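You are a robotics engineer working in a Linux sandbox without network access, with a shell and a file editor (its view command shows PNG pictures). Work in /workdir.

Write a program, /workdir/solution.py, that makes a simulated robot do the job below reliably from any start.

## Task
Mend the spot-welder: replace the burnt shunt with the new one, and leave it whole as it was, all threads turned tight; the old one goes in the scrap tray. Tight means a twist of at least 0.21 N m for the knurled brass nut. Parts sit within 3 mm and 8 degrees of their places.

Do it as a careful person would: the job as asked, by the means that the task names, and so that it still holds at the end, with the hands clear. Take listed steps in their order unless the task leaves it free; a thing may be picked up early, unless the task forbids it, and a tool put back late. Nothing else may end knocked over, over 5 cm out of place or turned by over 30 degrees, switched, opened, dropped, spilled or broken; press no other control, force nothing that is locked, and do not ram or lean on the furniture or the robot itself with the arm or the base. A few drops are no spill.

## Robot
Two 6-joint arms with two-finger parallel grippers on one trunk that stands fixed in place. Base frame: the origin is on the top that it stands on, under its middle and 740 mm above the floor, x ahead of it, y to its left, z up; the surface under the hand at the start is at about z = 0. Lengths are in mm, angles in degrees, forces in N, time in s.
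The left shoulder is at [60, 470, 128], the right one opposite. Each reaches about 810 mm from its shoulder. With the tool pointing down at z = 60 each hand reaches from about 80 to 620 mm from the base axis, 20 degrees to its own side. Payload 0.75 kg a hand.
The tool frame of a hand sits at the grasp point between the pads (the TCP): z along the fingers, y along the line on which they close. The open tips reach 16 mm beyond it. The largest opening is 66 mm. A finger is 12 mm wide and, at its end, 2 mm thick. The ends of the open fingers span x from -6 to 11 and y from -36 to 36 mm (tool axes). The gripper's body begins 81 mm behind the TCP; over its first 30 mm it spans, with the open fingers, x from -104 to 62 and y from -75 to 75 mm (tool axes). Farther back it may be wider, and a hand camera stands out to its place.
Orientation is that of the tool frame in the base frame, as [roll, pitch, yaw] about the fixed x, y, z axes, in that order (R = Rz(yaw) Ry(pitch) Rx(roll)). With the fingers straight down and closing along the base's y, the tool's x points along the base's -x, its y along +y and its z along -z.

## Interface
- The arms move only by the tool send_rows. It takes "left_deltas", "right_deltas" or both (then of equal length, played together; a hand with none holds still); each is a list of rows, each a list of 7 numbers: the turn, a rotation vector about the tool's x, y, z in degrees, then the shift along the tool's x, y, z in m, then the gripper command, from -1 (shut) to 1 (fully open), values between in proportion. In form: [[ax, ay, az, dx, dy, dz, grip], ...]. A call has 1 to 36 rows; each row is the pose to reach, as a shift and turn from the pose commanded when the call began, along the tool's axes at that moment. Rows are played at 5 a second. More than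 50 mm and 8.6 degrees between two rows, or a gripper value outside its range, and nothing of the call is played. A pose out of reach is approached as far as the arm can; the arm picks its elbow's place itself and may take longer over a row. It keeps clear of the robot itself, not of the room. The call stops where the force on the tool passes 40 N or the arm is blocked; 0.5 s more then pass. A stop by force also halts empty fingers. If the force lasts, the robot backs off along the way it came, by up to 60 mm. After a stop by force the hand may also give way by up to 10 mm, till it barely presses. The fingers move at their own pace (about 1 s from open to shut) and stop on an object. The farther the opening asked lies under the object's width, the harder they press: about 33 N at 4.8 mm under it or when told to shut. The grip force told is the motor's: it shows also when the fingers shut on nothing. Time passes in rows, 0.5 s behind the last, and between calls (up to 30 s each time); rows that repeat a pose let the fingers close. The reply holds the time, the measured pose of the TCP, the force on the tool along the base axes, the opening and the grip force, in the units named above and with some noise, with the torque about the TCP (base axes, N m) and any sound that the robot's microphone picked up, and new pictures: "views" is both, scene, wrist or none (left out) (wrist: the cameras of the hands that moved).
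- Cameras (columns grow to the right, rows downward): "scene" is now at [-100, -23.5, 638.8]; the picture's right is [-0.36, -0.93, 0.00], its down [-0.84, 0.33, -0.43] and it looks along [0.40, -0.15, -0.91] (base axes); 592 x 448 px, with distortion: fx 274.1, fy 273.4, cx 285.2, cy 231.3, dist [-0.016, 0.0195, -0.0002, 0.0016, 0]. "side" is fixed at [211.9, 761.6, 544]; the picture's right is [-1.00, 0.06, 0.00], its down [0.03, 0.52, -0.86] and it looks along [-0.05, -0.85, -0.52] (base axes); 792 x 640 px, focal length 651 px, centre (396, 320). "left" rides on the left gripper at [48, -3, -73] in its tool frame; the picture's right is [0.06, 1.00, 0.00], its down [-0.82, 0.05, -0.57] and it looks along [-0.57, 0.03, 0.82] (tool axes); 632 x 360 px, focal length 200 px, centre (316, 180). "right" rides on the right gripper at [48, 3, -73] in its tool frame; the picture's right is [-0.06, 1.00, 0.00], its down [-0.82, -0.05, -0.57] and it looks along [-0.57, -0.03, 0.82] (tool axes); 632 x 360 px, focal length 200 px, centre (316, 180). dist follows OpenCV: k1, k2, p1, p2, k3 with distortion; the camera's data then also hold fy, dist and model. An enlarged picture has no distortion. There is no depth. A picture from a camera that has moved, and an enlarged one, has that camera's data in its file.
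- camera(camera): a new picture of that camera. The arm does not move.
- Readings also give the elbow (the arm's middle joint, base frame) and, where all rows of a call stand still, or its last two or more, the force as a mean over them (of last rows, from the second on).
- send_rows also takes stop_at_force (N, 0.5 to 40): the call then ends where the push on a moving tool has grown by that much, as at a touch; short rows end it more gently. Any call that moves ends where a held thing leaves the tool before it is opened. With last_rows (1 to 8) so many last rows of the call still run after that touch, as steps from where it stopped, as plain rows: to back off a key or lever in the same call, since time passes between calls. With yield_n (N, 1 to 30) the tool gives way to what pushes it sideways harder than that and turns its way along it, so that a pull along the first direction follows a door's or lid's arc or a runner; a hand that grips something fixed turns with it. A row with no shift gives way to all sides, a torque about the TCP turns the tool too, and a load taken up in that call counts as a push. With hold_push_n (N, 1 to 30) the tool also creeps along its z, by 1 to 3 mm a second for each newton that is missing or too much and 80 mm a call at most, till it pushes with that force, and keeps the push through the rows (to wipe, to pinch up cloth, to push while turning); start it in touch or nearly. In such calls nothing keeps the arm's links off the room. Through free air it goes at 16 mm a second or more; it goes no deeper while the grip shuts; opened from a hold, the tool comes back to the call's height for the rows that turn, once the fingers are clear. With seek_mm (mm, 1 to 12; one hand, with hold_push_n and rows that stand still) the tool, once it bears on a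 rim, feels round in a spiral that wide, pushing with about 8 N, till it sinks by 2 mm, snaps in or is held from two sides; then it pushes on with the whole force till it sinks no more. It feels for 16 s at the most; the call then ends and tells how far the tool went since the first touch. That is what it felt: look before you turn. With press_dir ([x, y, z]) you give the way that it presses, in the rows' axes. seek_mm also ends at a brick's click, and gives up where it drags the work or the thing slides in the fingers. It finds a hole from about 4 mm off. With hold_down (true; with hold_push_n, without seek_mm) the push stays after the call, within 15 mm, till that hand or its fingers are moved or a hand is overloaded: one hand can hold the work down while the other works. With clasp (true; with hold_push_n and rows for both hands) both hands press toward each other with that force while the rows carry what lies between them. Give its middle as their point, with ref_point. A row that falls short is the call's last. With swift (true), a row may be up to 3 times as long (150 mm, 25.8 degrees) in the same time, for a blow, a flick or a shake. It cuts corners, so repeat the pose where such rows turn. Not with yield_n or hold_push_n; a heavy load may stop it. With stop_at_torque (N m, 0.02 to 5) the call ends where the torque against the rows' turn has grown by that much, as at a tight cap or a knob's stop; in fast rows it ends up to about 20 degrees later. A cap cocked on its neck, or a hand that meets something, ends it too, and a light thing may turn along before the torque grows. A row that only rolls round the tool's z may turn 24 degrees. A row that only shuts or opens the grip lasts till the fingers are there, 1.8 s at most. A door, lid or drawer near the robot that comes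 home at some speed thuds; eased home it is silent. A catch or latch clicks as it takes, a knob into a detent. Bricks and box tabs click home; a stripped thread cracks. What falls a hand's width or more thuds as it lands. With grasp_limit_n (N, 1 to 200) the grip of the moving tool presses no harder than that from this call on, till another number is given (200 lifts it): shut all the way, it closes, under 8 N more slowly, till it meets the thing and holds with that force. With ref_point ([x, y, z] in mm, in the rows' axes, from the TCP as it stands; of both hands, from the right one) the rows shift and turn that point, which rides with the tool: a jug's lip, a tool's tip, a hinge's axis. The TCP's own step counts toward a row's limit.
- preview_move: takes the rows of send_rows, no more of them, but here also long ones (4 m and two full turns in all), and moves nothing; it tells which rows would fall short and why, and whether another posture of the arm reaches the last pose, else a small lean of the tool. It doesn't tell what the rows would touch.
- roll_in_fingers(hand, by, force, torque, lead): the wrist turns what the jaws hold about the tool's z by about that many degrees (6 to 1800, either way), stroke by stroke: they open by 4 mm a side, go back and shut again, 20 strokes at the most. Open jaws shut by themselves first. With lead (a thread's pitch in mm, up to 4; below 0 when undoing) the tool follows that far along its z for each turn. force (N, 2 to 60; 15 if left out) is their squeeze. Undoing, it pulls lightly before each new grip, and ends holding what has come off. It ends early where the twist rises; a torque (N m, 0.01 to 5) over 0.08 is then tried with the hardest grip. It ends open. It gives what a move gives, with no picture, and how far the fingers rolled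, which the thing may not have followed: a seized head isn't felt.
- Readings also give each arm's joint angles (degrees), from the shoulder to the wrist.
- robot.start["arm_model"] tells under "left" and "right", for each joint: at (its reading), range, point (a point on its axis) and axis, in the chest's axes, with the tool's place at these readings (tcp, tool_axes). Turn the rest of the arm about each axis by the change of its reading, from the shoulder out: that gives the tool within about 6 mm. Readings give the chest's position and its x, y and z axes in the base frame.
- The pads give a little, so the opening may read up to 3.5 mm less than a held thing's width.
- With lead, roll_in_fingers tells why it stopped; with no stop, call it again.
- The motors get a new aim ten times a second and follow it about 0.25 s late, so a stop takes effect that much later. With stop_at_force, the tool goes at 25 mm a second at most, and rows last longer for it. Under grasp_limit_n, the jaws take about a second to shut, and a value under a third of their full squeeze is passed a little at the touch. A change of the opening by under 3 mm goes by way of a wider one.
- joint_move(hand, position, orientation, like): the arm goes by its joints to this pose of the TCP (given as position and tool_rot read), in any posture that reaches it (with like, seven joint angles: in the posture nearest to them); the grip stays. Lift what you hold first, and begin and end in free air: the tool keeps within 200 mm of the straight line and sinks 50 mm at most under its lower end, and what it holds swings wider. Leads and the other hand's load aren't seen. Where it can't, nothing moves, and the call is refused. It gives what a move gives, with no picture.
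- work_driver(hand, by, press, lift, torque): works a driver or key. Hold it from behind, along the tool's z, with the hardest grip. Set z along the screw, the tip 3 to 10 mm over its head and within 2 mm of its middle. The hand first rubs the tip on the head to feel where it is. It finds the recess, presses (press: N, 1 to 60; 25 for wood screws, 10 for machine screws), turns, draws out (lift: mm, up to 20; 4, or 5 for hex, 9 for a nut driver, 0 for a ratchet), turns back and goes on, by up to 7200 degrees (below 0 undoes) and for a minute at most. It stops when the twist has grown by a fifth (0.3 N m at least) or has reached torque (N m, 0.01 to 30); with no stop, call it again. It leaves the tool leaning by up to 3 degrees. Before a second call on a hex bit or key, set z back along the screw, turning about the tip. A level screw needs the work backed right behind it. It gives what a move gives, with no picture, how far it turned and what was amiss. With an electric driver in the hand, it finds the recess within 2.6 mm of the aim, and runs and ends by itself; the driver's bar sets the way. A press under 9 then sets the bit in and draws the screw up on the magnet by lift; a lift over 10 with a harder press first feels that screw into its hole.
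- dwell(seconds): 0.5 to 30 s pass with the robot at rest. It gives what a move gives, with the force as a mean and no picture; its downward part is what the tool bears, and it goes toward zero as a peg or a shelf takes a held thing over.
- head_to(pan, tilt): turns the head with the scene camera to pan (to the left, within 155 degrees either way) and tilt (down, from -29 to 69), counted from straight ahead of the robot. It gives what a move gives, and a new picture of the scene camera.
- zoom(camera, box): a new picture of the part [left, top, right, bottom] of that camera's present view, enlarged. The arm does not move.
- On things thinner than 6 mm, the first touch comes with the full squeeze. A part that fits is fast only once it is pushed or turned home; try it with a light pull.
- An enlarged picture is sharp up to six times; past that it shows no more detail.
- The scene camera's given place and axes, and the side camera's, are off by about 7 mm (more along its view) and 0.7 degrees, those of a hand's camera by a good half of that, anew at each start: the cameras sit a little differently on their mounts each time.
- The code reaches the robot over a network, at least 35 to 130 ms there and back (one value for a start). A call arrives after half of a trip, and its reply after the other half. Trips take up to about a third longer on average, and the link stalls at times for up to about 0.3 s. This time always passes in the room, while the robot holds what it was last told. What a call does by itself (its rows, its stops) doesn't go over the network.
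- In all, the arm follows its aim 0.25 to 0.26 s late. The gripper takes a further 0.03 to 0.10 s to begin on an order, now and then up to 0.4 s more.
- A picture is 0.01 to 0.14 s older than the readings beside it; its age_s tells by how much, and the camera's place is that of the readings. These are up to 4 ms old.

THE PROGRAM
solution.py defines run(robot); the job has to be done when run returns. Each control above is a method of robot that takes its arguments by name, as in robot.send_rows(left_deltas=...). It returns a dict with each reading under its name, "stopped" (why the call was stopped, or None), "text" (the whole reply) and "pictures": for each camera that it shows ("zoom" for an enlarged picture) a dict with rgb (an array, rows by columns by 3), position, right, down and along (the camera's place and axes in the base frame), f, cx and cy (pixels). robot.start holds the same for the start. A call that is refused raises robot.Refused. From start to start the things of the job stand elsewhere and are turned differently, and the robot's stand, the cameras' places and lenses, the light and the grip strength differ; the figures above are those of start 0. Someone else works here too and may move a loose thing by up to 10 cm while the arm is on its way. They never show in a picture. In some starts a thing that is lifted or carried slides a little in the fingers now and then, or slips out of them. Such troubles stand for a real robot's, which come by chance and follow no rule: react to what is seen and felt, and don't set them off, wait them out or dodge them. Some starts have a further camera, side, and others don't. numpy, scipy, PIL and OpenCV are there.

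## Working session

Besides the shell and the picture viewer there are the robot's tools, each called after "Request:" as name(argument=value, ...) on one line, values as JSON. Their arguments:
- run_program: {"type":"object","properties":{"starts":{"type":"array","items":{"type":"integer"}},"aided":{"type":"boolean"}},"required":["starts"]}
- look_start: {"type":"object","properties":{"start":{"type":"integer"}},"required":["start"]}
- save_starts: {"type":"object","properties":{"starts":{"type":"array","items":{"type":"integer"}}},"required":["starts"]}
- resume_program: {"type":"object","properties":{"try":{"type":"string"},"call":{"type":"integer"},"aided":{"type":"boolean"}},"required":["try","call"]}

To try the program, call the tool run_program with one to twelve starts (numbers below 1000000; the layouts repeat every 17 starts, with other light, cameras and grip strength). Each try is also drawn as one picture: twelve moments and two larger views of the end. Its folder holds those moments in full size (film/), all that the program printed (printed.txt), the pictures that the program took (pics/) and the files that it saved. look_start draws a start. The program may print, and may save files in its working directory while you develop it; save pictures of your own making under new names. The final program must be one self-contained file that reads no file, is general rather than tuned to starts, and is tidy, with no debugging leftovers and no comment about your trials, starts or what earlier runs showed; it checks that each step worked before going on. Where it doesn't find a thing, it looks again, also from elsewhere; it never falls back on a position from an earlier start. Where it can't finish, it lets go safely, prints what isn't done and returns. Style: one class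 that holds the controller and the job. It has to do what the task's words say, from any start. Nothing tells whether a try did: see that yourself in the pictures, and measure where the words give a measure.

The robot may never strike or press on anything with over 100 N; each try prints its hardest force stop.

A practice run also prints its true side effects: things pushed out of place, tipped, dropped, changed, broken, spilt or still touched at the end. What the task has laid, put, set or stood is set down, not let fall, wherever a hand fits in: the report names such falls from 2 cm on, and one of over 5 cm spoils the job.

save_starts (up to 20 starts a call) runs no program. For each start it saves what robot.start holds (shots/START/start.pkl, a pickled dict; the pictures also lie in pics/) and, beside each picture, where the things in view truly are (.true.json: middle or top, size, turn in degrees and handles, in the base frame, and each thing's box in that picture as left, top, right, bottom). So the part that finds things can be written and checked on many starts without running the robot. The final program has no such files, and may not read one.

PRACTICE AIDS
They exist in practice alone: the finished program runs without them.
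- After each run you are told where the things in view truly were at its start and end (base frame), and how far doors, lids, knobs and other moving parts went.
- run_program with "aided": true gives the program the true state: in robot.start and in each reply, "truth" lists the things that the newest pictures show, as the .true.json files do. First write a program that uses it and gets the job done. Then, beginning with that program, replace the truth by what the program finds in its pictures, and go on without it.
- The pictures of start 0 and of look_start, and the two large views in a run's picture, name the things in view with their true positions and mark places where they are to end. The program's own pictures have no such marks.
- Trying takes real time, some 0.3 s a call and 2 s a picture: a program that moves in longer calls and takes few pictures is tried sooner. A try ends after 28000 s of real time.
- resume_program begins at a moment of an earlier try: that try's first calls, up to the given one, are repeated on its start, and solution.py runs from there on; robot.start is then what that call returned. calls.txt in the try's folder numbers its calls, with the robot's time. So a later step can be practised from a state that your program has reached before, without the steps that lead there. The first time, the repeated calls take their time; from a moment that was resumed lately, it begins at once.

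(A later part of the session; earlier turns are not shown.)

Request:
run_program(starts=[7004,7005,7006,7007,7008,7009,7010,7011,7012])

```text
start 7004: the program ran to its end; ended at 1591 s after 917 calls; force stops 0; side effects: none; picture: runs/034_start7004/film.png
truly, at the start (base frame, mm): new shunt middle [88.0, 121.0, 26.0], turned -96.0 degrees; pressure collar middle [263.0, 105.0, 74.0], turned -90.0 degrees; pressure collar middle [263.0, -25.0, 74.0], turned -90.0 degrees; knurled brass nut middle [263.0, 105.0, 88.0], turned -90.0 degrees; knurled brass nut middle [263.0, -25.0, 88.0], turned -90.0 degrees; burnt shunt middle [263.0, 40.0, 88.0], turned -90.0 degrees; scrap tray top [303.0, -315.0, 4.0], turned -90.0 degrees; scrap tray middle [303.0, -315.0, 15.0], turned -90.0 degrees; leaflet middle [578.0, -45.0, 133.0], turned -103.0 degrees; mug middle [588.0, -430.0, 48.0], turned 50.0 degrees
truly, at the end (base frame, mm): new shunt middle [263.0, 40.0, 88.0], turned 90.0 degrees; pressure collar middle [264.0, 105.0, 73.0], turned -44.0 degrees; pressure collar middle [263.0, -24.0, 73.0], turned -121.0 degrees; knurled brass nut middle [263.0, 105.0, 87.0], turned -116.0 degrees; knurled brass nut middle [263.0, -25.0, 87.0], turned 90.0 degrees; burnt shunt middle [304.0, -315.0, 30.0], turned 0.0 degrees; scrap tray top [303.0, -315.0, 4.0], turned -90.0 degrees; scrap tray middle [303.0, -315.0, 15.0], turned -90.0 degrees; mug middle [588.0, -430.0, 48.0], turned 50.0 degrees; dust mask middle [588.0, 510.0, 32.0], turned -70.0 degrees
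Starting the step over, as the right collar is not where it was.
Starting the step over, as the left nut slipped from the fingers.
Starting the step over, as the left nut slipped from the fingers.
Starting the step over, as the left nut slipped from the fingers.
Starting the step over, as the left hand met something.
The welder is mended; the left nut took 0.37 N m, the right nut took 0.36 N m

start 7005: the program ran to its end; ended at 1232 s after 712 calls; force stops 0; side effects: none; picture: runs/034_start7005/film.png
truly, at the start (base frame, mm): new shunt middle [377.0, 236.0, 26.0], turned -43.0 degrees; pressure collar middle [263.0, 5.0, 74.0], turned -90.0 degrees; pressure collar middle [263.0, -125.0, 74.0], turned -90.0 degrees; knurled brass nut middle [263.0, 5.0, 88.0], turned -90.0 degrees; knurled brass nut middle [263.0, -125.0, 88.0], turned -90.0 degrees; burnt shunt middle [263.0, -60.0, 88.0], turned -90.0 degrees; scrap tray top [303.0, -415.0, 4.0], turned -90.0 degrees; scrap tray middle [303.0, -415.0, 15.0], turned -90.0 degrees; leaflet middle [568.0, -105.0, 133.0], turned -94.0 degrees; mug middle [588.0, -530.0, 48.0], turned 50.0 degrees
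truly, at the end (base frame, mm): new shunt middle [263.0, -60.0, 88.0], turned 90.0 degrees; pressure collar middle [264.0, 4.0, 73.0], turned -33.0 degrees; pressure collar middle [264.0, -125.0, 73.0], turned -148.0 degrees; knurled brass nut middle [263.0, 5.0, 87.0], turned -101.0 degrees; knurled brass nut middle [263.0, -125.0, 87.0], turned 88.0 degrees; burnt shunt middle [304.0, -415.0, 30.0], turned 0.0 degrees; scrap tray top [303.0, -415.0, 4.0], turned -90.0 degrees; scrap tray middle [303.0, -415.0, 15.0], turned -90.0 degrees; mug middle [588.0, -530.0, 48.0], turned 50.0 degrees; dust mask middle [588.0, 410.0, 32.0], turned -70.0 degrees
The welder is mended; the left nut took 0.40 N m, the right nut took 0.35 N m

start 7006: the program ran to its end; ended at 1231 s after 700 calls; force stops 0; side effects: none; picture: runs/034_start7006/film.png
truly, at the start (base frame, mm): new shunt middle [283.0, 305.0, 26.0], turned -151.0 degrees; pressure collar middle [263.0, 5.0, 74.0], turned -90.0 degrees; pressure collar middle [263.0, -125.0, 74.0], turned -90.0 degrees; knurled brass nut middle [263.0, 5.0, 88.0], turned -90.0 degrees; knurled brass nut middle [263.0, -125.0, 88.0], turned -90.0 degrees; burnt shunt middle [263.0, -60.0, 88.0], turned -90.0 degrees; scrap tray top [303.0, -415.0, 4.0], turned -90.0 degrees; leaflet middle [575.0, 37.0, 133.0], turned -103.0 degrees; scrap tray middle [303.0, -415.0, 15.0], turned -90.0 degrees
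truly, at the end (base frame, mm): new shunt middle [262.0, -59.0, 88.0], turned -90.0 degrees; pressure collar middle [263.0, 4.0, 73.0], turned -32.0 degrees; pressure collar middle [264.0, -124.0, 73.0], turned -106.0 degrees; knurled brass nut middle [263.0, 5.0, 87.0], turned -62.0 degrees; knurled brass nut middle [263.0, -125.0, 87.0], turned 85.0 degrees; burnt shunt middle [305.0, -416.0, 30.0], turned 0.0 degrees; scrap tray top [303.0, -415.0, 4.0], turned -90.0 degrees; scrap tray middle [303.0, -415.0, 15.0], turned -90.0 degrees; mug middle [588.0, -530.0, 48.0], turned 50.0 degrees; dust mask middle [588.0, 410.0, 32.0], turned -70.0 degrees
The welder is mended; the left nut took 0.36 N m, the right nut took 0.34 N m

start 7007: the program ran to its end; ended at 1396 s after 774 calls; force stops 0; side effects: none; picture: runs/034_start7007/film.png
truly, at the start (base frame, mm): new shunt middle [379.0, 278.0, 26.0], turned 20.0 degrees; pressure collar middle [263.0, 5.0, 74.0], turned -90.0 degrees; pressure collar middle [263.0, -125.0, 74.0], turned -90.0 degrees; knurled brass nut middle [263.0, 5.0, 88.0], turned -90.0 degrees; knurled brass nut middle [263.0, -125.0, 88.0], turned -90.0 degrees; burnt shunt middle [263.0, -60.0, 88.0], turned -90.0 degrees; scrap tray top [303.0, -415.0, 4.0], turned -90.0 degrees; scrap tray middle [303.0, -415.0, 15.0], turned -90.0 degrees; leaflet middle [557.0, -188.0, 133.0], turned -91.0 degrees; mug middle [588.0, -530.0, 48.0], turned 50.0 degrees
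truly, at the end (base frame, mm): new shunt middle [263.0, -60.0, 88.0], turned 90.0 degrees; pressure collar middle [264.0, 5.0, 73.0], turned -4.0 degrees; pressure collar middle [264.0, -125.0, 73.0], turned -147.0 degrees; knurled brass nut middle [263.0, 5.0, 87.0], turned -60.0 degrees; knurled brass nut middle [263.0, -125.0, 87.0], turned 81.0 degrees; burnt shunt middle [302.0, -414.0, 30.0], turned 180.0 degrees; scrap tray top [303.0, -415.0, 4.0], turned -90.0 degrees; scrap tray middle [303.0, -415.0, 15.0], turned -90.0 degrees; mug middle [588.0, -530.0, 48.0], turned 50.0 degrees; dust mask middle [588.0, 410.0, 32.0], turned -70.0 degrees; leaflet middle [557.0, -188.0, 133.0], turned -91.0 degrees
Starting the step over, as the burnt shunt slipped from the fingers.
Starting the step over, as the left collar is not where it was.
The welder is mended; the left nut took 0.35 N m, the right nut took 0.39 N m

start 7008: the program ran to its end; ended at 1614 s after 900 calls; force stops 0; side effects: none; picture: runs/034_start7008/film.png
truly, at the start (base frame, mm): new shunt middle [318.0, 439.0, 26.0], turned 50.0 degrees; pressure collar middle [163.0, 105.0, 74.0], turned -90.0 degrees; pressure collar middle [163.0, -25.0, 74.0], turned -90.0 degrees; knurled brass nut middle [163.0, 105.0, 88.0], turned -90.0 degrees; knurled brass nut middle [163.0, -25.0, 88.0], turned -90.0 degrees; burnt shunt middle [163.0, 40.0, 88.0], turned -90.0 degrees; scrap tray top [203.0, -315.0, 4.0], turned -90.0 degrees; mug middle [488.0, -430.0, 48.0], turned 50.0 degrees; leaflet middle [470.0, -4.0, 133.0], turned -83.0 degrees; scrap tray middle [203.0, -315.0, 15.0], turned -90.0 degrees; dust mask middle [488.0, 510.0, 32.0], turned -70.0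 degrees
truly, at the end (base frame, mm): new shunt middle [164.0, 40.0, 88.0], turned 90.0 degrees; pressure collar middle [163.0, 104.0, 73.0], turned -31.0 degrees; pressure collar middle [164.0, -24.0, 73.0], turned -43.0 degrees; knurled brass nut middle [163.0, 105.0, 87.0], turned -143.0 degrees; knurled brass nut middle [163.0, -25.0, 87.0], turned 159.0 degrees; burnt shunt middle [204.0, -315.0, 30.0], turned 0.0 degrees; scrap tray top [203.0, -315.0, 4.0], turned -90.0 degrees; mug middle [488.0, -430.0, 48.0], turned 50.0 degrees; dust mask middle [488.0, 510.0, 32.0], turned -70.0 degrees; scrap tray middle [203.0, -315.0, 15.0], turned -90.0 degrees
Starting the step over, as the right collar slipped from the fingers.
Starting the step over, as the right nut is not where it was.
Starting the step over, as the right nut slipped from the fingers.
The welder is mended; the left nut took 0.35 N m, the right nut took 0.40 N m

start 7009: the program ran to its end; ended at 1590 s after 844 calls; force stops 0; side effects: none; picture: runs/034_start7009/film.png
truly, at the start (base frame, mm): new shunt middle [279.0, 409.0, 26.0], turned -159.0 degrees; pressure collar middle [213.0, 105.0, 74.0], turned -90.0 degrees; pressure collar middle [213.0, -25.0, 74.0], turned -90.0 degrees; knurled brass nut middle [213.0, 105.0, 88.0], turned -90.0 degrees; knurled brass nut middle [213.0, -25.0, 88.0], turned -90.0 degrees; burnt shunt middle [213.0, 40.0, 88.0], turned -90.0 degrees; scrap tray top [253.0, -315.0, 4.0], turned -90.0 degrees; leaflet middle [521.0, 115.0, 133.0], turned -101.0 degrees; scrap tray middle [253.0, -315.0, 15.0], turned -90.0 degrees
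truly, at the end (base frame, mm): new shunt middle [212.0, 39.0, 88.0], turned -90.0 degrees; pressure collar middle [213.0, 104.0, 73.0], turned -147.0 degrees; pressure collar middle [214.0, -24.0, 73.0], turned -149.0 degrees; knurled brass nut middle [213.0, 105.0, 87.0], turned -65.0 degrees; knurled brass nut middle [213.0, -25.0, 87.0], turned 100.0 degrees; burnt shunt middle [253.0, -314.0, 30.0], turned 0.0 degrees; scrap tray top [253.0, -315.0, 4.0], turned -90.0 degrees; scrap tray middle [253.0, -315.0, 15.0], turned -90.0 degrees; mug middle [538.0, -430.0, 48.0], turned 50.0 degrees; dust mask middle [538.0, 510.0, 32.0], turned -70.0 degrees
Starting the step over, as the new shunt slipped from the fingers.
Starting the step over, as the left collar slipped from the fingers.
The welder is mended; the left nut took 0.46 N m, the right nut took 0.36 N m

start 7010: the program ran to its end; ended at 1224 s after 705 calls; force stops 0; side effects: none; picture: runs/034_start7010/film.png
truly, at the start (base frame, mm): new shunt middle [278.0, 365.0, 26.0], turned -34.0 degrees; pressure collar middle [213.0, 105.0, 74.0], turned -90.0 degrees; pressure collar middle [213.0, -25.0, 74.0], turned -90.0 degrees; knurled brass nut middle [213.0, 105.0, 88.0], turned -90.0 degrees; knurled brass nut middle [213.0, -25.0, 88.0], turned -90.0 degrees; burnt shunt middle [213.0, 40.0, 88.0], turned -90.0 degrees; scrap tray top [253.0, -315.0, 4.0], turned -90.0 degrees; leaflet middle [538.0, -57.0, 133.0], turned -80.0 degrees; scrap tray middle [253.0, -315.0, 15.0], turned -90.0 degrees; mug middle [538.0, -430.0, 48.0], turned 50.0 degrees
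truly, at the end (base frame, mm): new shunt middle [212.0, 40.0, 88.0], turned 90.0 degrees; pressure collar middle [213.0, 104.0, 73.0], turned -30.0 degrees; pressure collar middle [214.0, -24.0, 73.0], turned -150.0 degrees; knurled brass nut middle [213.0, 105.0, 87.0], turned -127.0 degrees; knurled brass nut middle [213.0, -25.0, 87.0], turned 99.0 degrees; burnt shunt middle [254.0, -315.0, 30.0], turned 0.0 degrees; scrap tray top [253.0, -315.0, 4.0], turned -90.0 degrees; scrap tray middle [253.0, -315.0, 15.0], turned -90.0 degrees; mug middle [538.0, -430.0, 48.0], turned 50.0 degrees; dust mask middle [538.0, 510.0, 32.0], turned -70.0 degrees
The welder is mended; the left nut took 0.38 N m, the right nut took 0.55 N m

start 7011: the program ran to its end; ended at 1212 s after 699 calls; force stops 0; side effects: none; picture: runs/034_start7011/film.png
truly, at the start (base frame, mm): new shunt middle [241.0, 345.0, 26.0], turned 125.0 degrees; pressure collar middle [263.0, 55.0, 74.0], turned -90.0 degrees; pressure collar middle [263.0, -75.0, 74.0], turned -90.0 degrees; knurled brass nut middle [263.0, 55.0, 88.0], turned -90.0 degrees; knurled brass nut middle [263.0, -75.0, 88.0], turned -90.0 degrees; burnt shunt middle [263.0, -10.0, 88.0], turned -90.0 degrees; scrap tray top [303.0, -365.0, 4.0], turned -90.0 degrees; scrap tray middle [303.0, -365.0, 15.0], turned -90.0 degrees; leaflet middle [621.0, 61.0, 133.0], turned -89.0 degrees
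truly, at the end (base frame, mm): new shunt middle [263.0, -11.0, 88.0], turned -90.0 degrees; pressure collar middle [263.0, 54.0, 73.0], turned -32.0 degrees; pressure collar middle [264.0, -75.0, 73.0], turned -149.0 degrees; knurled brass nut middle [263.0, 55.0, 87.0], turned -58.0 degrees; knurled brass nut middle [263.0, -75.0, 87.0], turned 86.0 degrees; burnt shunt middle [304.0, -365.0, 30.0], turned 0.0 degrees; scrap tray top [303.0, -365.0, 4.0], turned -90.0 degrees; scrap tray middle [303.0, -365.0, 15.0], turned -90.0 degrees; mug middle [588.0, -480.0, 48.0], turned 50.0 degrees; dust mask middle [588.0, 460.0, 32.0], turned -70.0 degrees
The welder is mended; the left nut took 0.35 N m, the right nut took 0.34 N m

start 7012: the program ran to its end; ended at 1202 s after 680 calls; force stops 0; side effects: none; picture: runs/034_start7012/film.png
truly, at the start (base frame, mm): new shunt middle [244.0, 359.0, 26.0], turned -152.0 degrees; pressure collar middle [263.0, 155.0, 74.0], turned -90.0 degrees; pressure collar middle [263.0, 25.0, 74.0], turned -90.0 degrees; knurled brass nut middle [263.0, 155.0, 88.0], turned -90.0 degrees; knurled brass nut middle [263.0, 25.0, 88.0], turned -90.0 degrees; burnt shunt middle [263.0, 90.0, 88.0], turned -90.0 degrees; scrap tray top [303.0, -265.0, 4.0], turned -90.0 degrees; leaflet middle [614.0, 99.0, 133.0], turned -89.0 degrees; scrap tray middle [303.0, -265.0, 15.0], turned -90.0 degrees
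truly, at the end (base frame, mm): new shunt middle [264.0, 90.0, 88.0], turned -90.0 degrees; pressure collar middle [264.0, 154.0, 73.0], turned -31.0 degrees; pressure collar middle [263.0, 24.0, 73.0], turned -148.0 degrees; knurled brass nut middle [263.0, 155.0, 87.0], turned -69.0 degrees; knurled brass nut middle [263.0, 25.0, 87.0], turned 69.0 degrees; burnt shunt middle [305.0, -263.0, 30.0], turned 0.0 degrees; scrap tray top [303.0, -265.0, 4.0], turned -90.0 degrees; scrap tray middle [303.0, -265.0, 15.0], turned -90.0 degrees; dust mask middle [588.0, 560.0, 32.0], turned -70.0 degrees; mug middle [588.0, -380.0, 48.0], turned 50.0 degrees
The welder is mended; the left nut took 0.35 N m, the right nut took 0.43 N m
```

Request:
run_program(starts=[7013,7014,7015,7016,7017,7018,7019,7020])

```text
start 7013: the program ran to its end; ended at 1261 s after 696 calls; force stops 0; side effects: none; picture: runs/035_start7013/film.png
truly, at the start (base frame, mm): new shunt middle [101.0, 249.0, 26.0], turned -121.0 degrees; pressure collar middle [263.0, 55.0, 74.0], turned -90.0 degrees; pressure collar middle [263.0, -75.0, 74.0], turned -90.0 degrees; knurled brass nut middle [263.0, 55.0, 88.0], turned -90.0 degrees; knurled brass nut middle [263.0, -75.0, 88.0], turned -90.0 degrees; burnt shunt middle [263.0, -10.0, 88.0], turned -90.0 degrees; scrap tray top [303.0, -365.0, 4.0], turned -90.0 degrees; leaflet middle [570.0, -118.0, 133.0], turned -88.0 degrees; scrap tray middle [303.0, -365.0, 15.0], turned -90.0 degrees
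truly, at the end (base frame, mm): new shunt middle [264.0, -10.0, 88.0], turned -90.0 degrees; pressure collar middle [264.0, 55.0, 73.0], turned -32.0 degrees; pressure collar middle [263.0, -75.0, 73.0], turned -161.0 degrees; knurled brass nut middle [263.0, 55.0, 87.0], turned -60.0 degrees; knurled brass nut middle [263.0, -75.0, 87.0], turned 84.0 degrees; burnt shunt middle [305.0, -364.0, 30.0], turned 0.0 degrees; scrap tray top [303.0, -365.0, 4.0], turned -90.0 degrees; scrap tray middle [303.0, -365.0, 15.0], turned -90.0 degrees; mug middle [588.0, -480.0, 48.0], turned 50.0 degrees; dust mask middle [588.0, 460.0, 32.0], turned -70.0 degrees
The welder is mended; the left nut took 0.36 N m, the right nut took 0.35 N m

start 7014: the program ran to its end; ended at 1196 s after 705 calls; force stops 0; side effects: none; picture: runs/035_start7014/film.png
truly, at the start (base frame, mm): new shunt middle [379.0, 302.0, 26.0], turned 26.0 degrees; pressure collar middle [263.0, 55.0, 74.0], turned -90.0 degrees; pressure collar middle [263.0, -75.0, 74.0], turned -90.0 degrees; knurled brass nut middle [263.0, 55.0, 88.0], turned -90.0 degrees; knurled brass nut middle [263.0, -75.0, 88.0], turned -90.0 degrees; burnt shunt middle [263.0, -10.0, 88.0], turned -90.0 degrees; scrap tray top [303.0, -365.0, 4.0], turned -90.0 degrees; leaflet middle [552.0, -15.0, 133.0], turned -85.0 degrees; scrap tray middle [303.0, -365.0, 15.0], turned -90.0 degrees
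truly, at the end (base frame, mm): new shunt middle [263.0, -10.0, 88.0], turned 90.0 degrees; pressure collar middle [263.0, 55.0, 73.0], turned -31.0 degrees; pressure collar middle [263.0, -75.0, 73.0], turned -148.0 degrees; knurled brass nut middle [263.0, 55.0, 87.0], turned -60.0 degrees; knurled brass nut middle [263.0, -75.0, 87.0], turned 94.0 degrees; burnt shunt middle [303.0, -365.0, 30.0], turned 0.0 degrees; scrap tray top [303.0, -365.0, 4.0], turned -90.0 degrees; scrap tray middle [303.0, -365.0, 15.0], turned -90.0 degrees; mug middle [588.0, -480.0, 48.0], turned 50.0 degrees; dust mask middle [588.0, 460.0, 32.0], turned -70.0 degrees
The welder is mended; the left nut took 0.34 N m, the right nut took 0.36 N m

start 7015: the program ran to its end; ended at 1232 s after 693 calls; force stops 0; side effects: none; picture: runs/035_start7015/film.png
truly, at the start (base frame, mm): new shunt middle [329.0, 432.0, 26.0], turned -135.0 degrees; pressure collar middle [213.0, 105.0, 74.0], turned -90.0 degrees; pressure collar middle [213.0, -25.0, 74.0], turned -90.0 degrees; knurled brass nut middle [213.0, 105.0, 88.0], turned -90.0 degrees; knurled brass nut middle [213.0, -25.0, 88.0], turned -90.0 degrees; burnt shunt middle [213.0, 40.0, 88.0], turned -90.0 degrees; scrap tray top [253.0, -315.0, 4.0], turned -90.0 degrees; leaflet middle [539.0, -3.0, 133.0], turned -92.0 degrees; scrap tray middle [253.0, -315.0, 15.0], turned -90.0 degrees; dust mask middle [538.0, 510.0, 32.0], turned -70.0 degrees
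truly, at the end (base frame, mm): new shunt middle [213.0, 40.0, 88.0], turned -90.0 degrees; pressure collar middle [213.0, 104.0, 73.0], turned -32.0 degrees; pressure collar middle [214.0, -25.0, 73.0], turned -148.0 degrees; knurled brass nut middle [213.0, 105.0, 87.0], turned -87.0 degrees; knurled brass nut middle [213.0, -25.0, 87.0], turned 69.0 degrees; burnt shunt middle [253.0, -316.0, 30.0], turned 0.0 degrees; scrap tray top [253.0, -315.0, 4.0], turned -90.0 degrees; scrap tray middle [253.0, -315.0, 15.0], turned -90.0 degrees; dust mask middle [538.0, 510.0, 32.0], turned -70.0 degrees; mug middle [538.0, -430.0, 48.0], turned 50.0 degrees
The welder is mended; the left nut took 0.34 N m, the right nut took 0.36 N m

start 7016: the program ran to its end; ended at 1209 s after 693 calls; force stops 0; side effects: none; picture: runs/035_start7016/film.png
truly, at the start (base frame, mm): new shunt middle [231.0, 393.0, 26.0], turned -157.0 degrees; pressure collar middle [263.0, 55.0, 74.0], turned -90.0 degrees; pressure collar middle [263.0, -75.0, 74.0], turned -90.0 degrees; knurled brass nut middle [263.0, 55.0, 88.0], turned -90.0 degrees; knurled brass nut middle [263.0, -75.0, 88.0], turned -90.0 degrees; burnt shunt middle [263.0, -10.0, 88.0], turned -90.0 degrees; scrap tray top [303.0, -365.0, 4.0], turned -90.0 degrees; leaflet middle [591.0, 46.0, 133.0], turned -79.0 degrees; scrap tray middle [303.0, -365.0, 15.0], turned -90.0 degrees
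truly, at the end (base frame, mm): new shunt middle [263.0, -10.0, 88.0], turned -90.0 degrees; pressure collar middle [264.0, 54.0, 73.0], turned -33.0 degrees; pressure collar middle [263.0, -75.0, 73.0], turned -149.0 degrees; knurled brass nut middle [263.0, 55.0, 87.0], turned -60.0 degrees; knurled brass nut middle [263.0, -75.0, 87.0], turned 81.0 degrees; burnt shunt middle [304.0, -365.0, 30.0], turned 0.0 degrees; scrap tray top [303.0, -365.0, 4.0], turned -90.0 degrees; scrap tray middle [303.0, -365.0, 15.0], turned -90.0 degrees; mug middle [588.0, -480.0, 48.0], turned 50.0 degrees; dust mask middle [588.0, 460.0, 32.0], turned -70.0 degrees
The welder is mended; the left nut took 0.34 N m, the right nut took 0.39 N m

start 7017: the program ran to its end; ended at 1191 s after 711 calls; force stops 0; side effects: none; picture: runs/035_start7017/film.png
truly, at the start (base frame, mm): new shunt middle [403.0, 354.0, 26.0], turned 94.0 degrees; pressure collar middle [263.0, 55.0, 74.0], turned -90.0 degrees; pressure collar middle [263.0, -75.0, 74.0], turned -90.0 degrees; knurled brass nut middle [263.0, 55.0, 88.0], turned -90.0 degrees; knurled brass nut middle [263.0, -75.0, 88.0], turned -90.0 degrees; burnt shunt middle [263.0, -10.0, 88.0], turned -90.0 degrees; scrap tray top [303.0, -365.0, 4.0], turned -90.0 degrees; leaflet middle [576.0, -67.0, 133.0], turned -76.0 degrees; scrap tray middle [303.0, -365.0, 15.0], turned -90.0 degrees
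truly, at the end (base frame, mm): new shunt middle [263.0, -11.0, 88.0], turned -90.0 degrees; pressure collar middle [264.0, 55.0, 73.0], turned -32.0 degrees; pressure collar middle [263.0, -74.0, 73.0], turned -105.0 degrees; knurled brass nut middle [263.0, 55.0, 87.0], turned -119.0 degrees; knurled brass nut middle [263.0, -75.0, 87.0], turned 80.0 degrees; burnt shunt middle [304.0, -364.0, 30.0], turned 0.0 degrees; scrap tray top [303.0, -365.0, 4.0], turned -90.0 degrees; scrap tray middle [303.0, -365.0, 15.0], turned -90.0 degrees; mug middle [588.0, -480.0, 48.0], turned 50.0 degrees; dust mask middle [588.0, 460.0, 32.0], turned -70.0 degrees
The welder is mended; the left nut took 0.34 N m, the right nut took 0.38 N m

start 7018: the program ran to its end; ended at 1571 s after 870 calls; force stops 0; side effects: none; picture: runs/035_start7018/film.png
truly, at the start (base frame, mm): new shunt middle [232.0, 431.0, 26.0], turned 88.0 degrees; pressure collar middle [213.0, 105.0, 74.0], turned -90.0 degrees; pressure collar middle [213.0, -25.0, 74.0], turned -90.0 degrees; knurled brass nut middle [213.0, 105.0, 88.0], turned -90.0 degrees; knurled brass nut middle [213.0, -25.0, 88.0], turned -90.0 degrees; burnt shunt middle [213.0, 40.0, 88.0], turned -90.0 degrees; scrap tray top [253.0, -315.0, 4.0], turned -90.0 degrees; leaflet middle [581.0, 11.0, 133.0], turned -88.0 degrees; scrap tray middle [253.0, -315.0, 15.0], turned -90.0 degrees
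truly, at the end (base frame, mm): new shunt middle [213.0, 40.0, 88.0], turned 90.0 degrees; pressure collar middle [214.0, 105.0, 73.0], turned -136.0 degrees; pressure collar middle [213.0, -24.0, 73.0], turned -148.0 degrees; knurled brass nut middle [213.0, 105.0, 87.0], turned -69.0 degrees; knurled brass nut middle [213.0, -25.0, 87.0], turned 1.0 degrees; burnt shunt middle [255.0, -315.0, 30.0], turned 0.0 degrees; scrap tray top [253.0, -315.0, 4.0], turned -90.0 degrees; scrap tray middle [253.0, -315.0, 15.0], turned -90.0 degrees; mug middle [538.0, -430.0, 48.0], turned 50.0 degrees; dust mask middle [538.0, 510.0, 32.0], turned -70.0 degrees
Starting the step over, as the burnt shunt sticks on its stud.
Starting the step over, as the burnt shunt sticks on its stud.
Starting the step over, as the left collar is not where it was.
Starting the step over, as the left hand met something.
The welder is mended; the left nut took 0.34 N m, the right nut took 0.43 N m

start 7019: the program ran to its end; ended at 1263 s after 723 calls; force stops 0; side effects: none; picture: runs/035_start7019/film.png
truly, at the start (base frame, mm): new shunt middle [72.0, 258.0, 26.0], turned 123.0 degrees; pressure collar middle [263.0, 105.0, 74.0], turned -90.0 degrees; pressure collar middle [263.0, -25.0, 74.0], turned -90.0 degrees; knurled brass nut middle [263.0, 105.0, 88.0], turned -90.0 degrees; knurled brass nut middle [263.0, -25.0, 88.0], turned -90.0 degrees; burnt shunt middle [263.0, 40.0, 88.0], turned -90.0 degrees; scrap tray top [303.0, -315.0, 4.0], turned -90.0 degrees; leaflet middle [556.0, 15.0, 133.0], turned -82.0 degrees; scrap tray middle [303.0, -315.0, 15.0], turned -90.0 degrees
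truly, at the end (base frame, mm): new shunt middle [263.0, 41.0, 88.0], turned 90.0 degrees; pressure collar middle [263.0, 105.0, 73.0], turned -33.0 degrees; pressure collar middle [263.0, -25.0, 73.0], turned -150.0 degrees; knurled brass nut middle [263.0, 105.0, 87.0], turned -122.0 degrees; knurled brass nut middle [263.0, -25.0, 87.0], turned 87.0 degrees; burnt shunt middle [301.0, -315.0, 30.0], turned 0.0 degrees; scrap tray top [303.0, -315.0, 4.0], turned -90.0 degrees; scrap tray middle [303.0, -315.0, 15.0], turned -90.0 degrees; mug middle [588.0, -430.0, 48.0], turned 50.0 degrees; dust mask middle [588.0, 510.0, 32.0], turned -70.0 degrees
The welder is mended; the left nut took 0.34 N m, the right nut took 0.34 N m

start 7020: the program ran to its end; ended at 1228 s after 699 calls; force stops 0; side effects: none; picture: runs/035_start7020/film.png
truly, at the start (base frame, mm): new shunt middle [301.0, 409.0, 26.0], turned 11.0 degrees; pressure collar middle [213.0, 105.0, 74.0], turned -90.0 degrees; pressure collar middle [213.0, -25.0, 74.0], turned -90.0 degrees; knurled brass nut middle [213.0, 105.0, 88.0], turned -90.0 degrees; knurled brass nut middle [213.0, -25.0, 88.0], turned -90.0 degrees; burnt shunt middle [213.0, 40.0, 88.0], turned -90.0 degrees; scrap tray top [253.0, -315.0, 4.0], turned -90.0 degrees; leaflet middle [558.0, -90.0, 133.0], turned -101.0 degrees; scrap tray middle [253.0, -315.0, 15.0], turned -90.0 degrees
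truly, at the end (base frame, mm): new shunt middle [213.0, 39.0, 88.0], turned 90.0 degrees; pressure collar middle [214.0, 105.0, 73.0], turned -32.0 degrees; pressure collar middle [213.0, -24.0, 73.0], turned -147.0 degrees; knurled brass nut middle [213.0, 105.0, 87.0], turned -93.0 degrees; knurled brass nut middle [213.0, -25.0, 87.0], turned 114.0 degrees; burnt shunt middle [253.0, -315.0, 30.0], turned 0.0 degrees; scrap tray top [253.0, -315.0, 4.0], turned -90.0 degrees; scrap tray middle [253.0, -315.0, 15.0], turned -90.0 degrees; dust mask middle [538.0, 510.0, 32.0], turned -70.0 degrees; mug middle [538.0, -430.0, 48.0], turned 50.0 degrees
The welder is mended; the left nut took 0.35 N m, the right nut took 0.35 N m
```

```bash
cd /workdir && md5sum solution.py tmp/solution_034.py && wc -l solution.py && ls runs | tail -20 && ls runs/035_start7018 runs/034_start7004 && grep -n -i -E "truth|open\(|pickle|imwrite|\.save\(" solution.py; grep -n -E "^class |^def " solution.py
```

```text
5177d0fdf4f02e12a1a393358a9cea7e  solution.py
5177d0fdf4f02e12a1a393358a9cea7e  tmp/solution_034.py
1671 solution.py
033_start5104
033_start5107
033_start5108
034_start7004
034_start7005
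034_start7006
034_start7007
034_start7008
034_start7009
034_start7010
034_start7011
034_start7012
035_start7013
035_start7014
035_start7015
035_start7016
035_start7017
035_start7018
035_start7019
035_start7020
runs/034_start7004:
calls.txt
film
film.png
pics
printed.txt
solution.py

runs/035_start7018:
calls.txt
film
film.png
pics
printed.txt
solution.py
76:def expect(condition, trouble):
84:def frame(place=(0, 0, 0), axes=None):
92:def turn(vector):
96:def rotvec(pose):
100:def apply(pose, points):
104:def unit(vectors):
108:def offset(to, start):
113:def nudge(pose, step):
117:def raised(pose, by):
121:def backed(pose, by):
125:def level(place, yaw=0.0):
129:def heading(pose):
133:def tilt(pose):
137:def levelled(pose, within):
142:def middle_of(shape, pose):
146:def wobble(pose):
151:def steadied(shape, pose):
157:def downward(place, yaw=0.0, lean=0.0):
162:def corners(low, high):
166:def grid(*spans):
172:def behind(points, eye, low, high):
181:def hidden(points, eye, boxes):
189:def gap(points, boxes):
201:def edge(points, along, outward, eye, look):
207:def line(start, end, outward, eye, look, step):
214:def circle(centre, radius, eye, count):
220:def flanks(radius, foot, top, eye):
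230:def block_outline(low, high, radius, look, eye, step=4.0):
246:def unhidden(rows, eye, boxes):
252:def welder_outline(eye):
261:def within_part(shape, points):
273:def in_sight(shape, rows, eye):
280:def ring_outline(shape, eye):
287:def shunt_profile():
297:def shunt_outline(eye):
310:def tray_outline(eye):
322:def outline_of(shape):
328:def fingers_outline(opening, eye):
341:def project(picture, points):
346:def sample(image, pixels):
351:def tones(colours):
360:def contrast(inner, outer, looks):
367:def in_view(picture, points):
375:def seen_edges(picture, pose, outline, blockers=()):
382:def search(picture, poses, outline, shifts, blur, blockers=()):
403:def edge_maps(picture, scale):
411:def attitudes(shape, middle):
422:def sweep(picture, shape, middle, within):
448:def edges_near(picture, pixels, normals, looks, reach):
463:def fit(pictures, pose, outline, doubt, reaches, blockers=(), prior=None):
504:def merit(picture, found):
514:def bench_map(picture, welder, blockers):
528:def peaks(scores, least, shape):
537:def change_toward(before, after, points):
545:def likely_places(covered, shape):
565:def hand_hull(opening):
574:def part_hull(shape):
583:def makeshift_holds(shape):
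596:def righted(in_hand):
601:class WelderRepair:
1670:def run(robot):
```

View /workdir/runs/035_start7018/film.png

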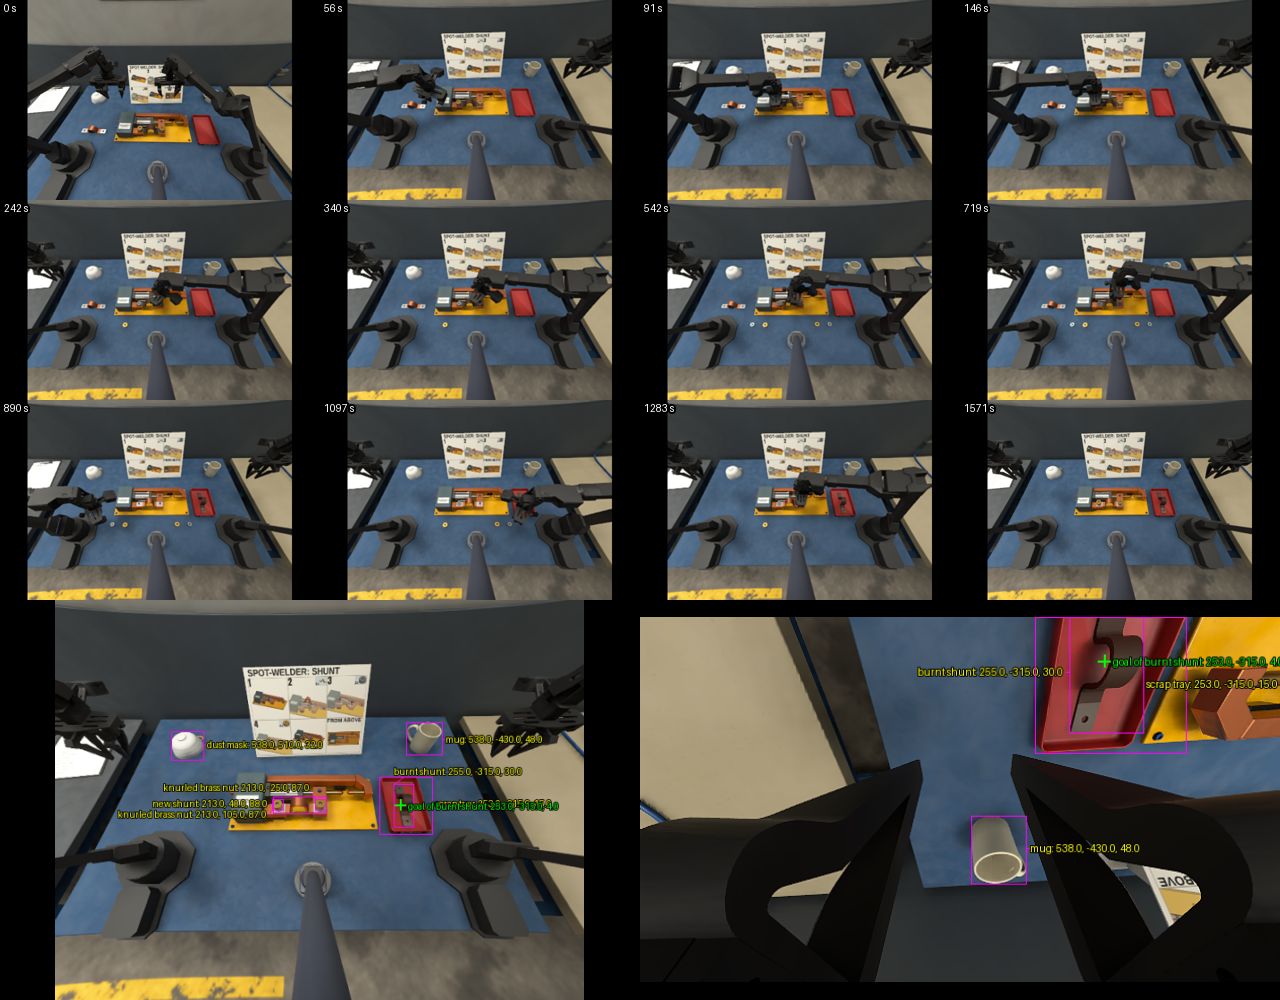

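View /workdir/runs/034_start7004/film.png

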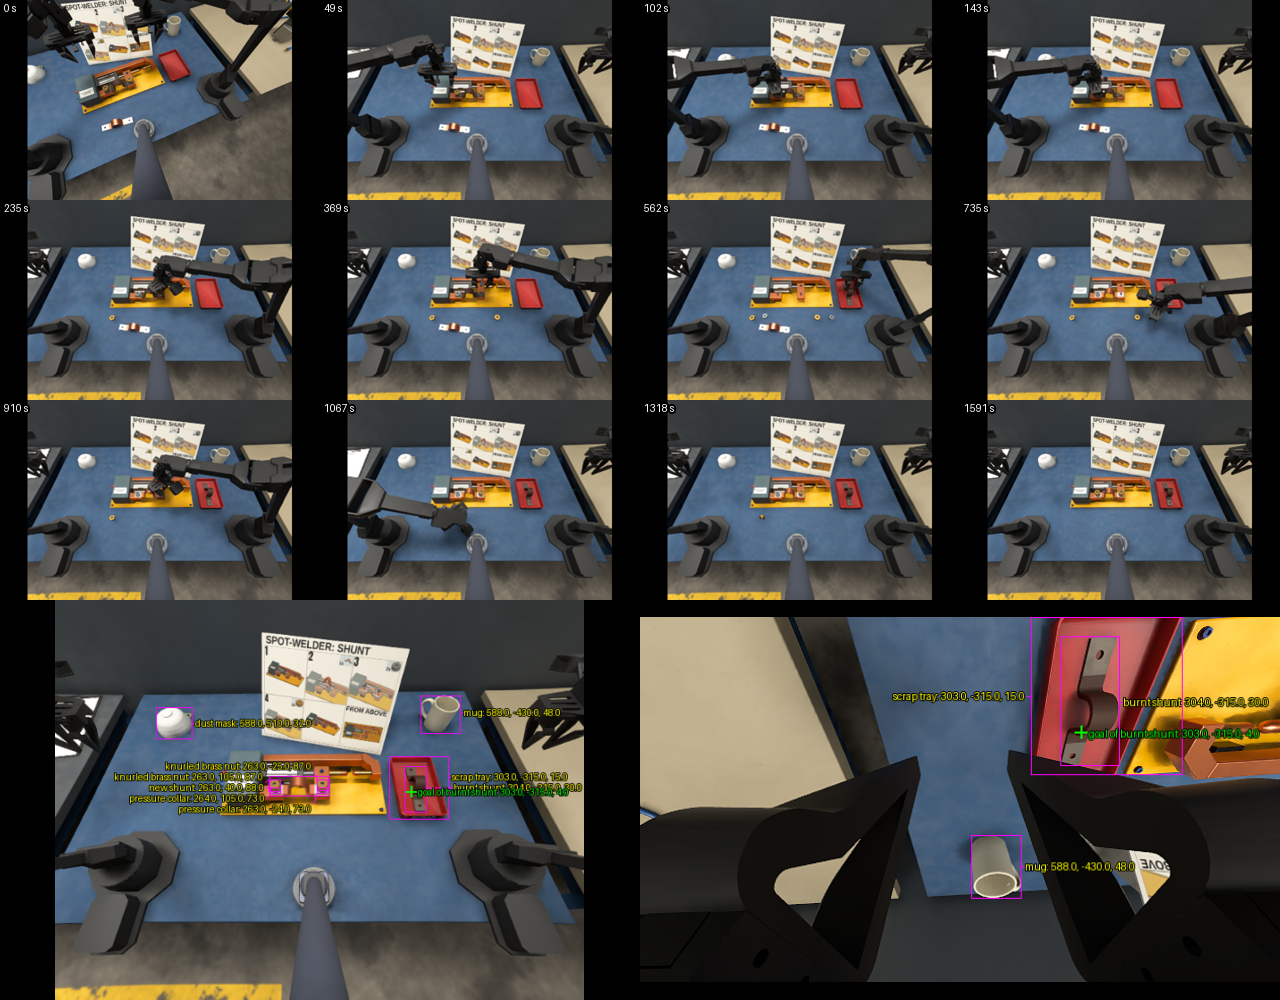

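```bash
cd /workdir && for d in runs/034_* runs/035_*; do echo "== $d $(md5sum < $d/solution.py)"; cat $d/printed.txt; done
```

```text
== runs/034_start7004 5177d0fdf4f02e12a1a393358a9cea7e  -
Starting the step over, as the right collar is not where it was.
Starting the step over, as the left nut slipped from the fingers.
Starting the step over, as the left nut slipped from the fingers.
Starting the step over, as the left nut slipped from the fingers.
Starting the step over, as the left hand met something.
The welder is mended; the left nut took 0.37 N m, the right nut took 0.36 N m
== runs/034_start7005 5177d0fdf4f02e12a1a393358a9cea7e  -
The welder is mended; the left nut took 0.40 N m, the right nut took 0.35 N m
== runs/034_start7006 5177d0fdf4f02e12a1a393358a9cea7e  -
The welder is mended; the left nut took 0.36 N m, the right nut took 0.34 N m
== runs/034_start7007 5177d0fdf4f02e12a1a393358a9cea7e  -
Starting the step over, as the burnt shunt slipped from the fingers.
Starting the step over, as the left collar is not where it was.
The welder is mended; the left nut took 0.35 N m, the right nut took 0.39 N m
== runs/034_start7008 5177d0fdf4f02e12a1a393358a9cea7e  -
Starting the step over, as the right collar slipped from the fingers.
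Starting the step over, as the right nut is not where it was.
Starting the step over, as the right nut slipped from the fingers.
The welder is mended; the left nut took 0.35 N m, the right nut took 0.40 N m
== runs/034_start7009 5177d0fdf4f02e12a1a393358a9cea7e  -
Starting the step over, as the new shunt slipped from the fingers.
Starting the step over, as the left collar slipped from the fingers.
The welder is mended; the left nut took 0.46 N m, the right nut took 0.36 N m
== runs/034_start7010 5177d0fdf4f02e12a1a393358a9cea7e  -
The welder is mended; the left nut took 0.38 N m, the right nut took 0.55 N m
== runs/034_start7011 5177d0fdf4f02e12a1a393358a9cea7e  -
The welder is mended; the left nut took 0.35 N m, the right nut took 0.34 N m
== runs/034_start7012 5177d0fdf4f02e12a1a393358a9cea7e  -
The welder is mended; the left nut took 0.35 N m, the right nut took 0.43 N m
== runs/035_start7013 5177d0fdf4f02e12a1a393358a9cea7e  -
The welder is mended; the left nut took 0.36 N m, the right nut took 0.35 N m
== runs/035_start7014 5177d0fdf4f02e12a1a393358a9cea7e  -
The welder is mended; the left nut took 0.34 N m, the right nut took 0.36 N m
== runs/035_start7015 5177d0fdf4f02e12a1a393358a9cea7e  -
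The welder is mended; the left nut took 0.34 N m, the right nut took 0.36 N m
== runs/035_start7016 5177d0fdf4f02e12a1a393358a9cea7e  -
The welder is mended; the left nut took 0.34 N m, the right nut took 0.39 N m
== runs/035_start7017 5177d0fdf4f02e12a1a393358a9cea7e  -
The welder is mended; the left nut took 0.34 N m, the right nut took 0.38 N m
== runs/035_start7018 5177d0fdf4f02e12a1a393358a9cea7e  -
Starting the step over, as the burnt shunt sticks on its stud.
Starting the step over, as the burnt shunt sticks on its stud.
Starting the step over, as the left collar is not where it was.
Starting the step over, as the left hand met something.
The welder is mended; the left nut took 0.34 N m, the right nut took 0.43 N m
== runs/035_start7019 5177d0fdf4f02e12a1a393358a9cea7e  -
The welder is mended; the left nut took 0.34 N m, the right nut took 0.34 N m
== runs/035_start7020 5177d0fdf4f02e12a1a393358a9cea7e  -
The welder is mended; the left nut took 0.35 N m, the right nut took 0.35 N m
```

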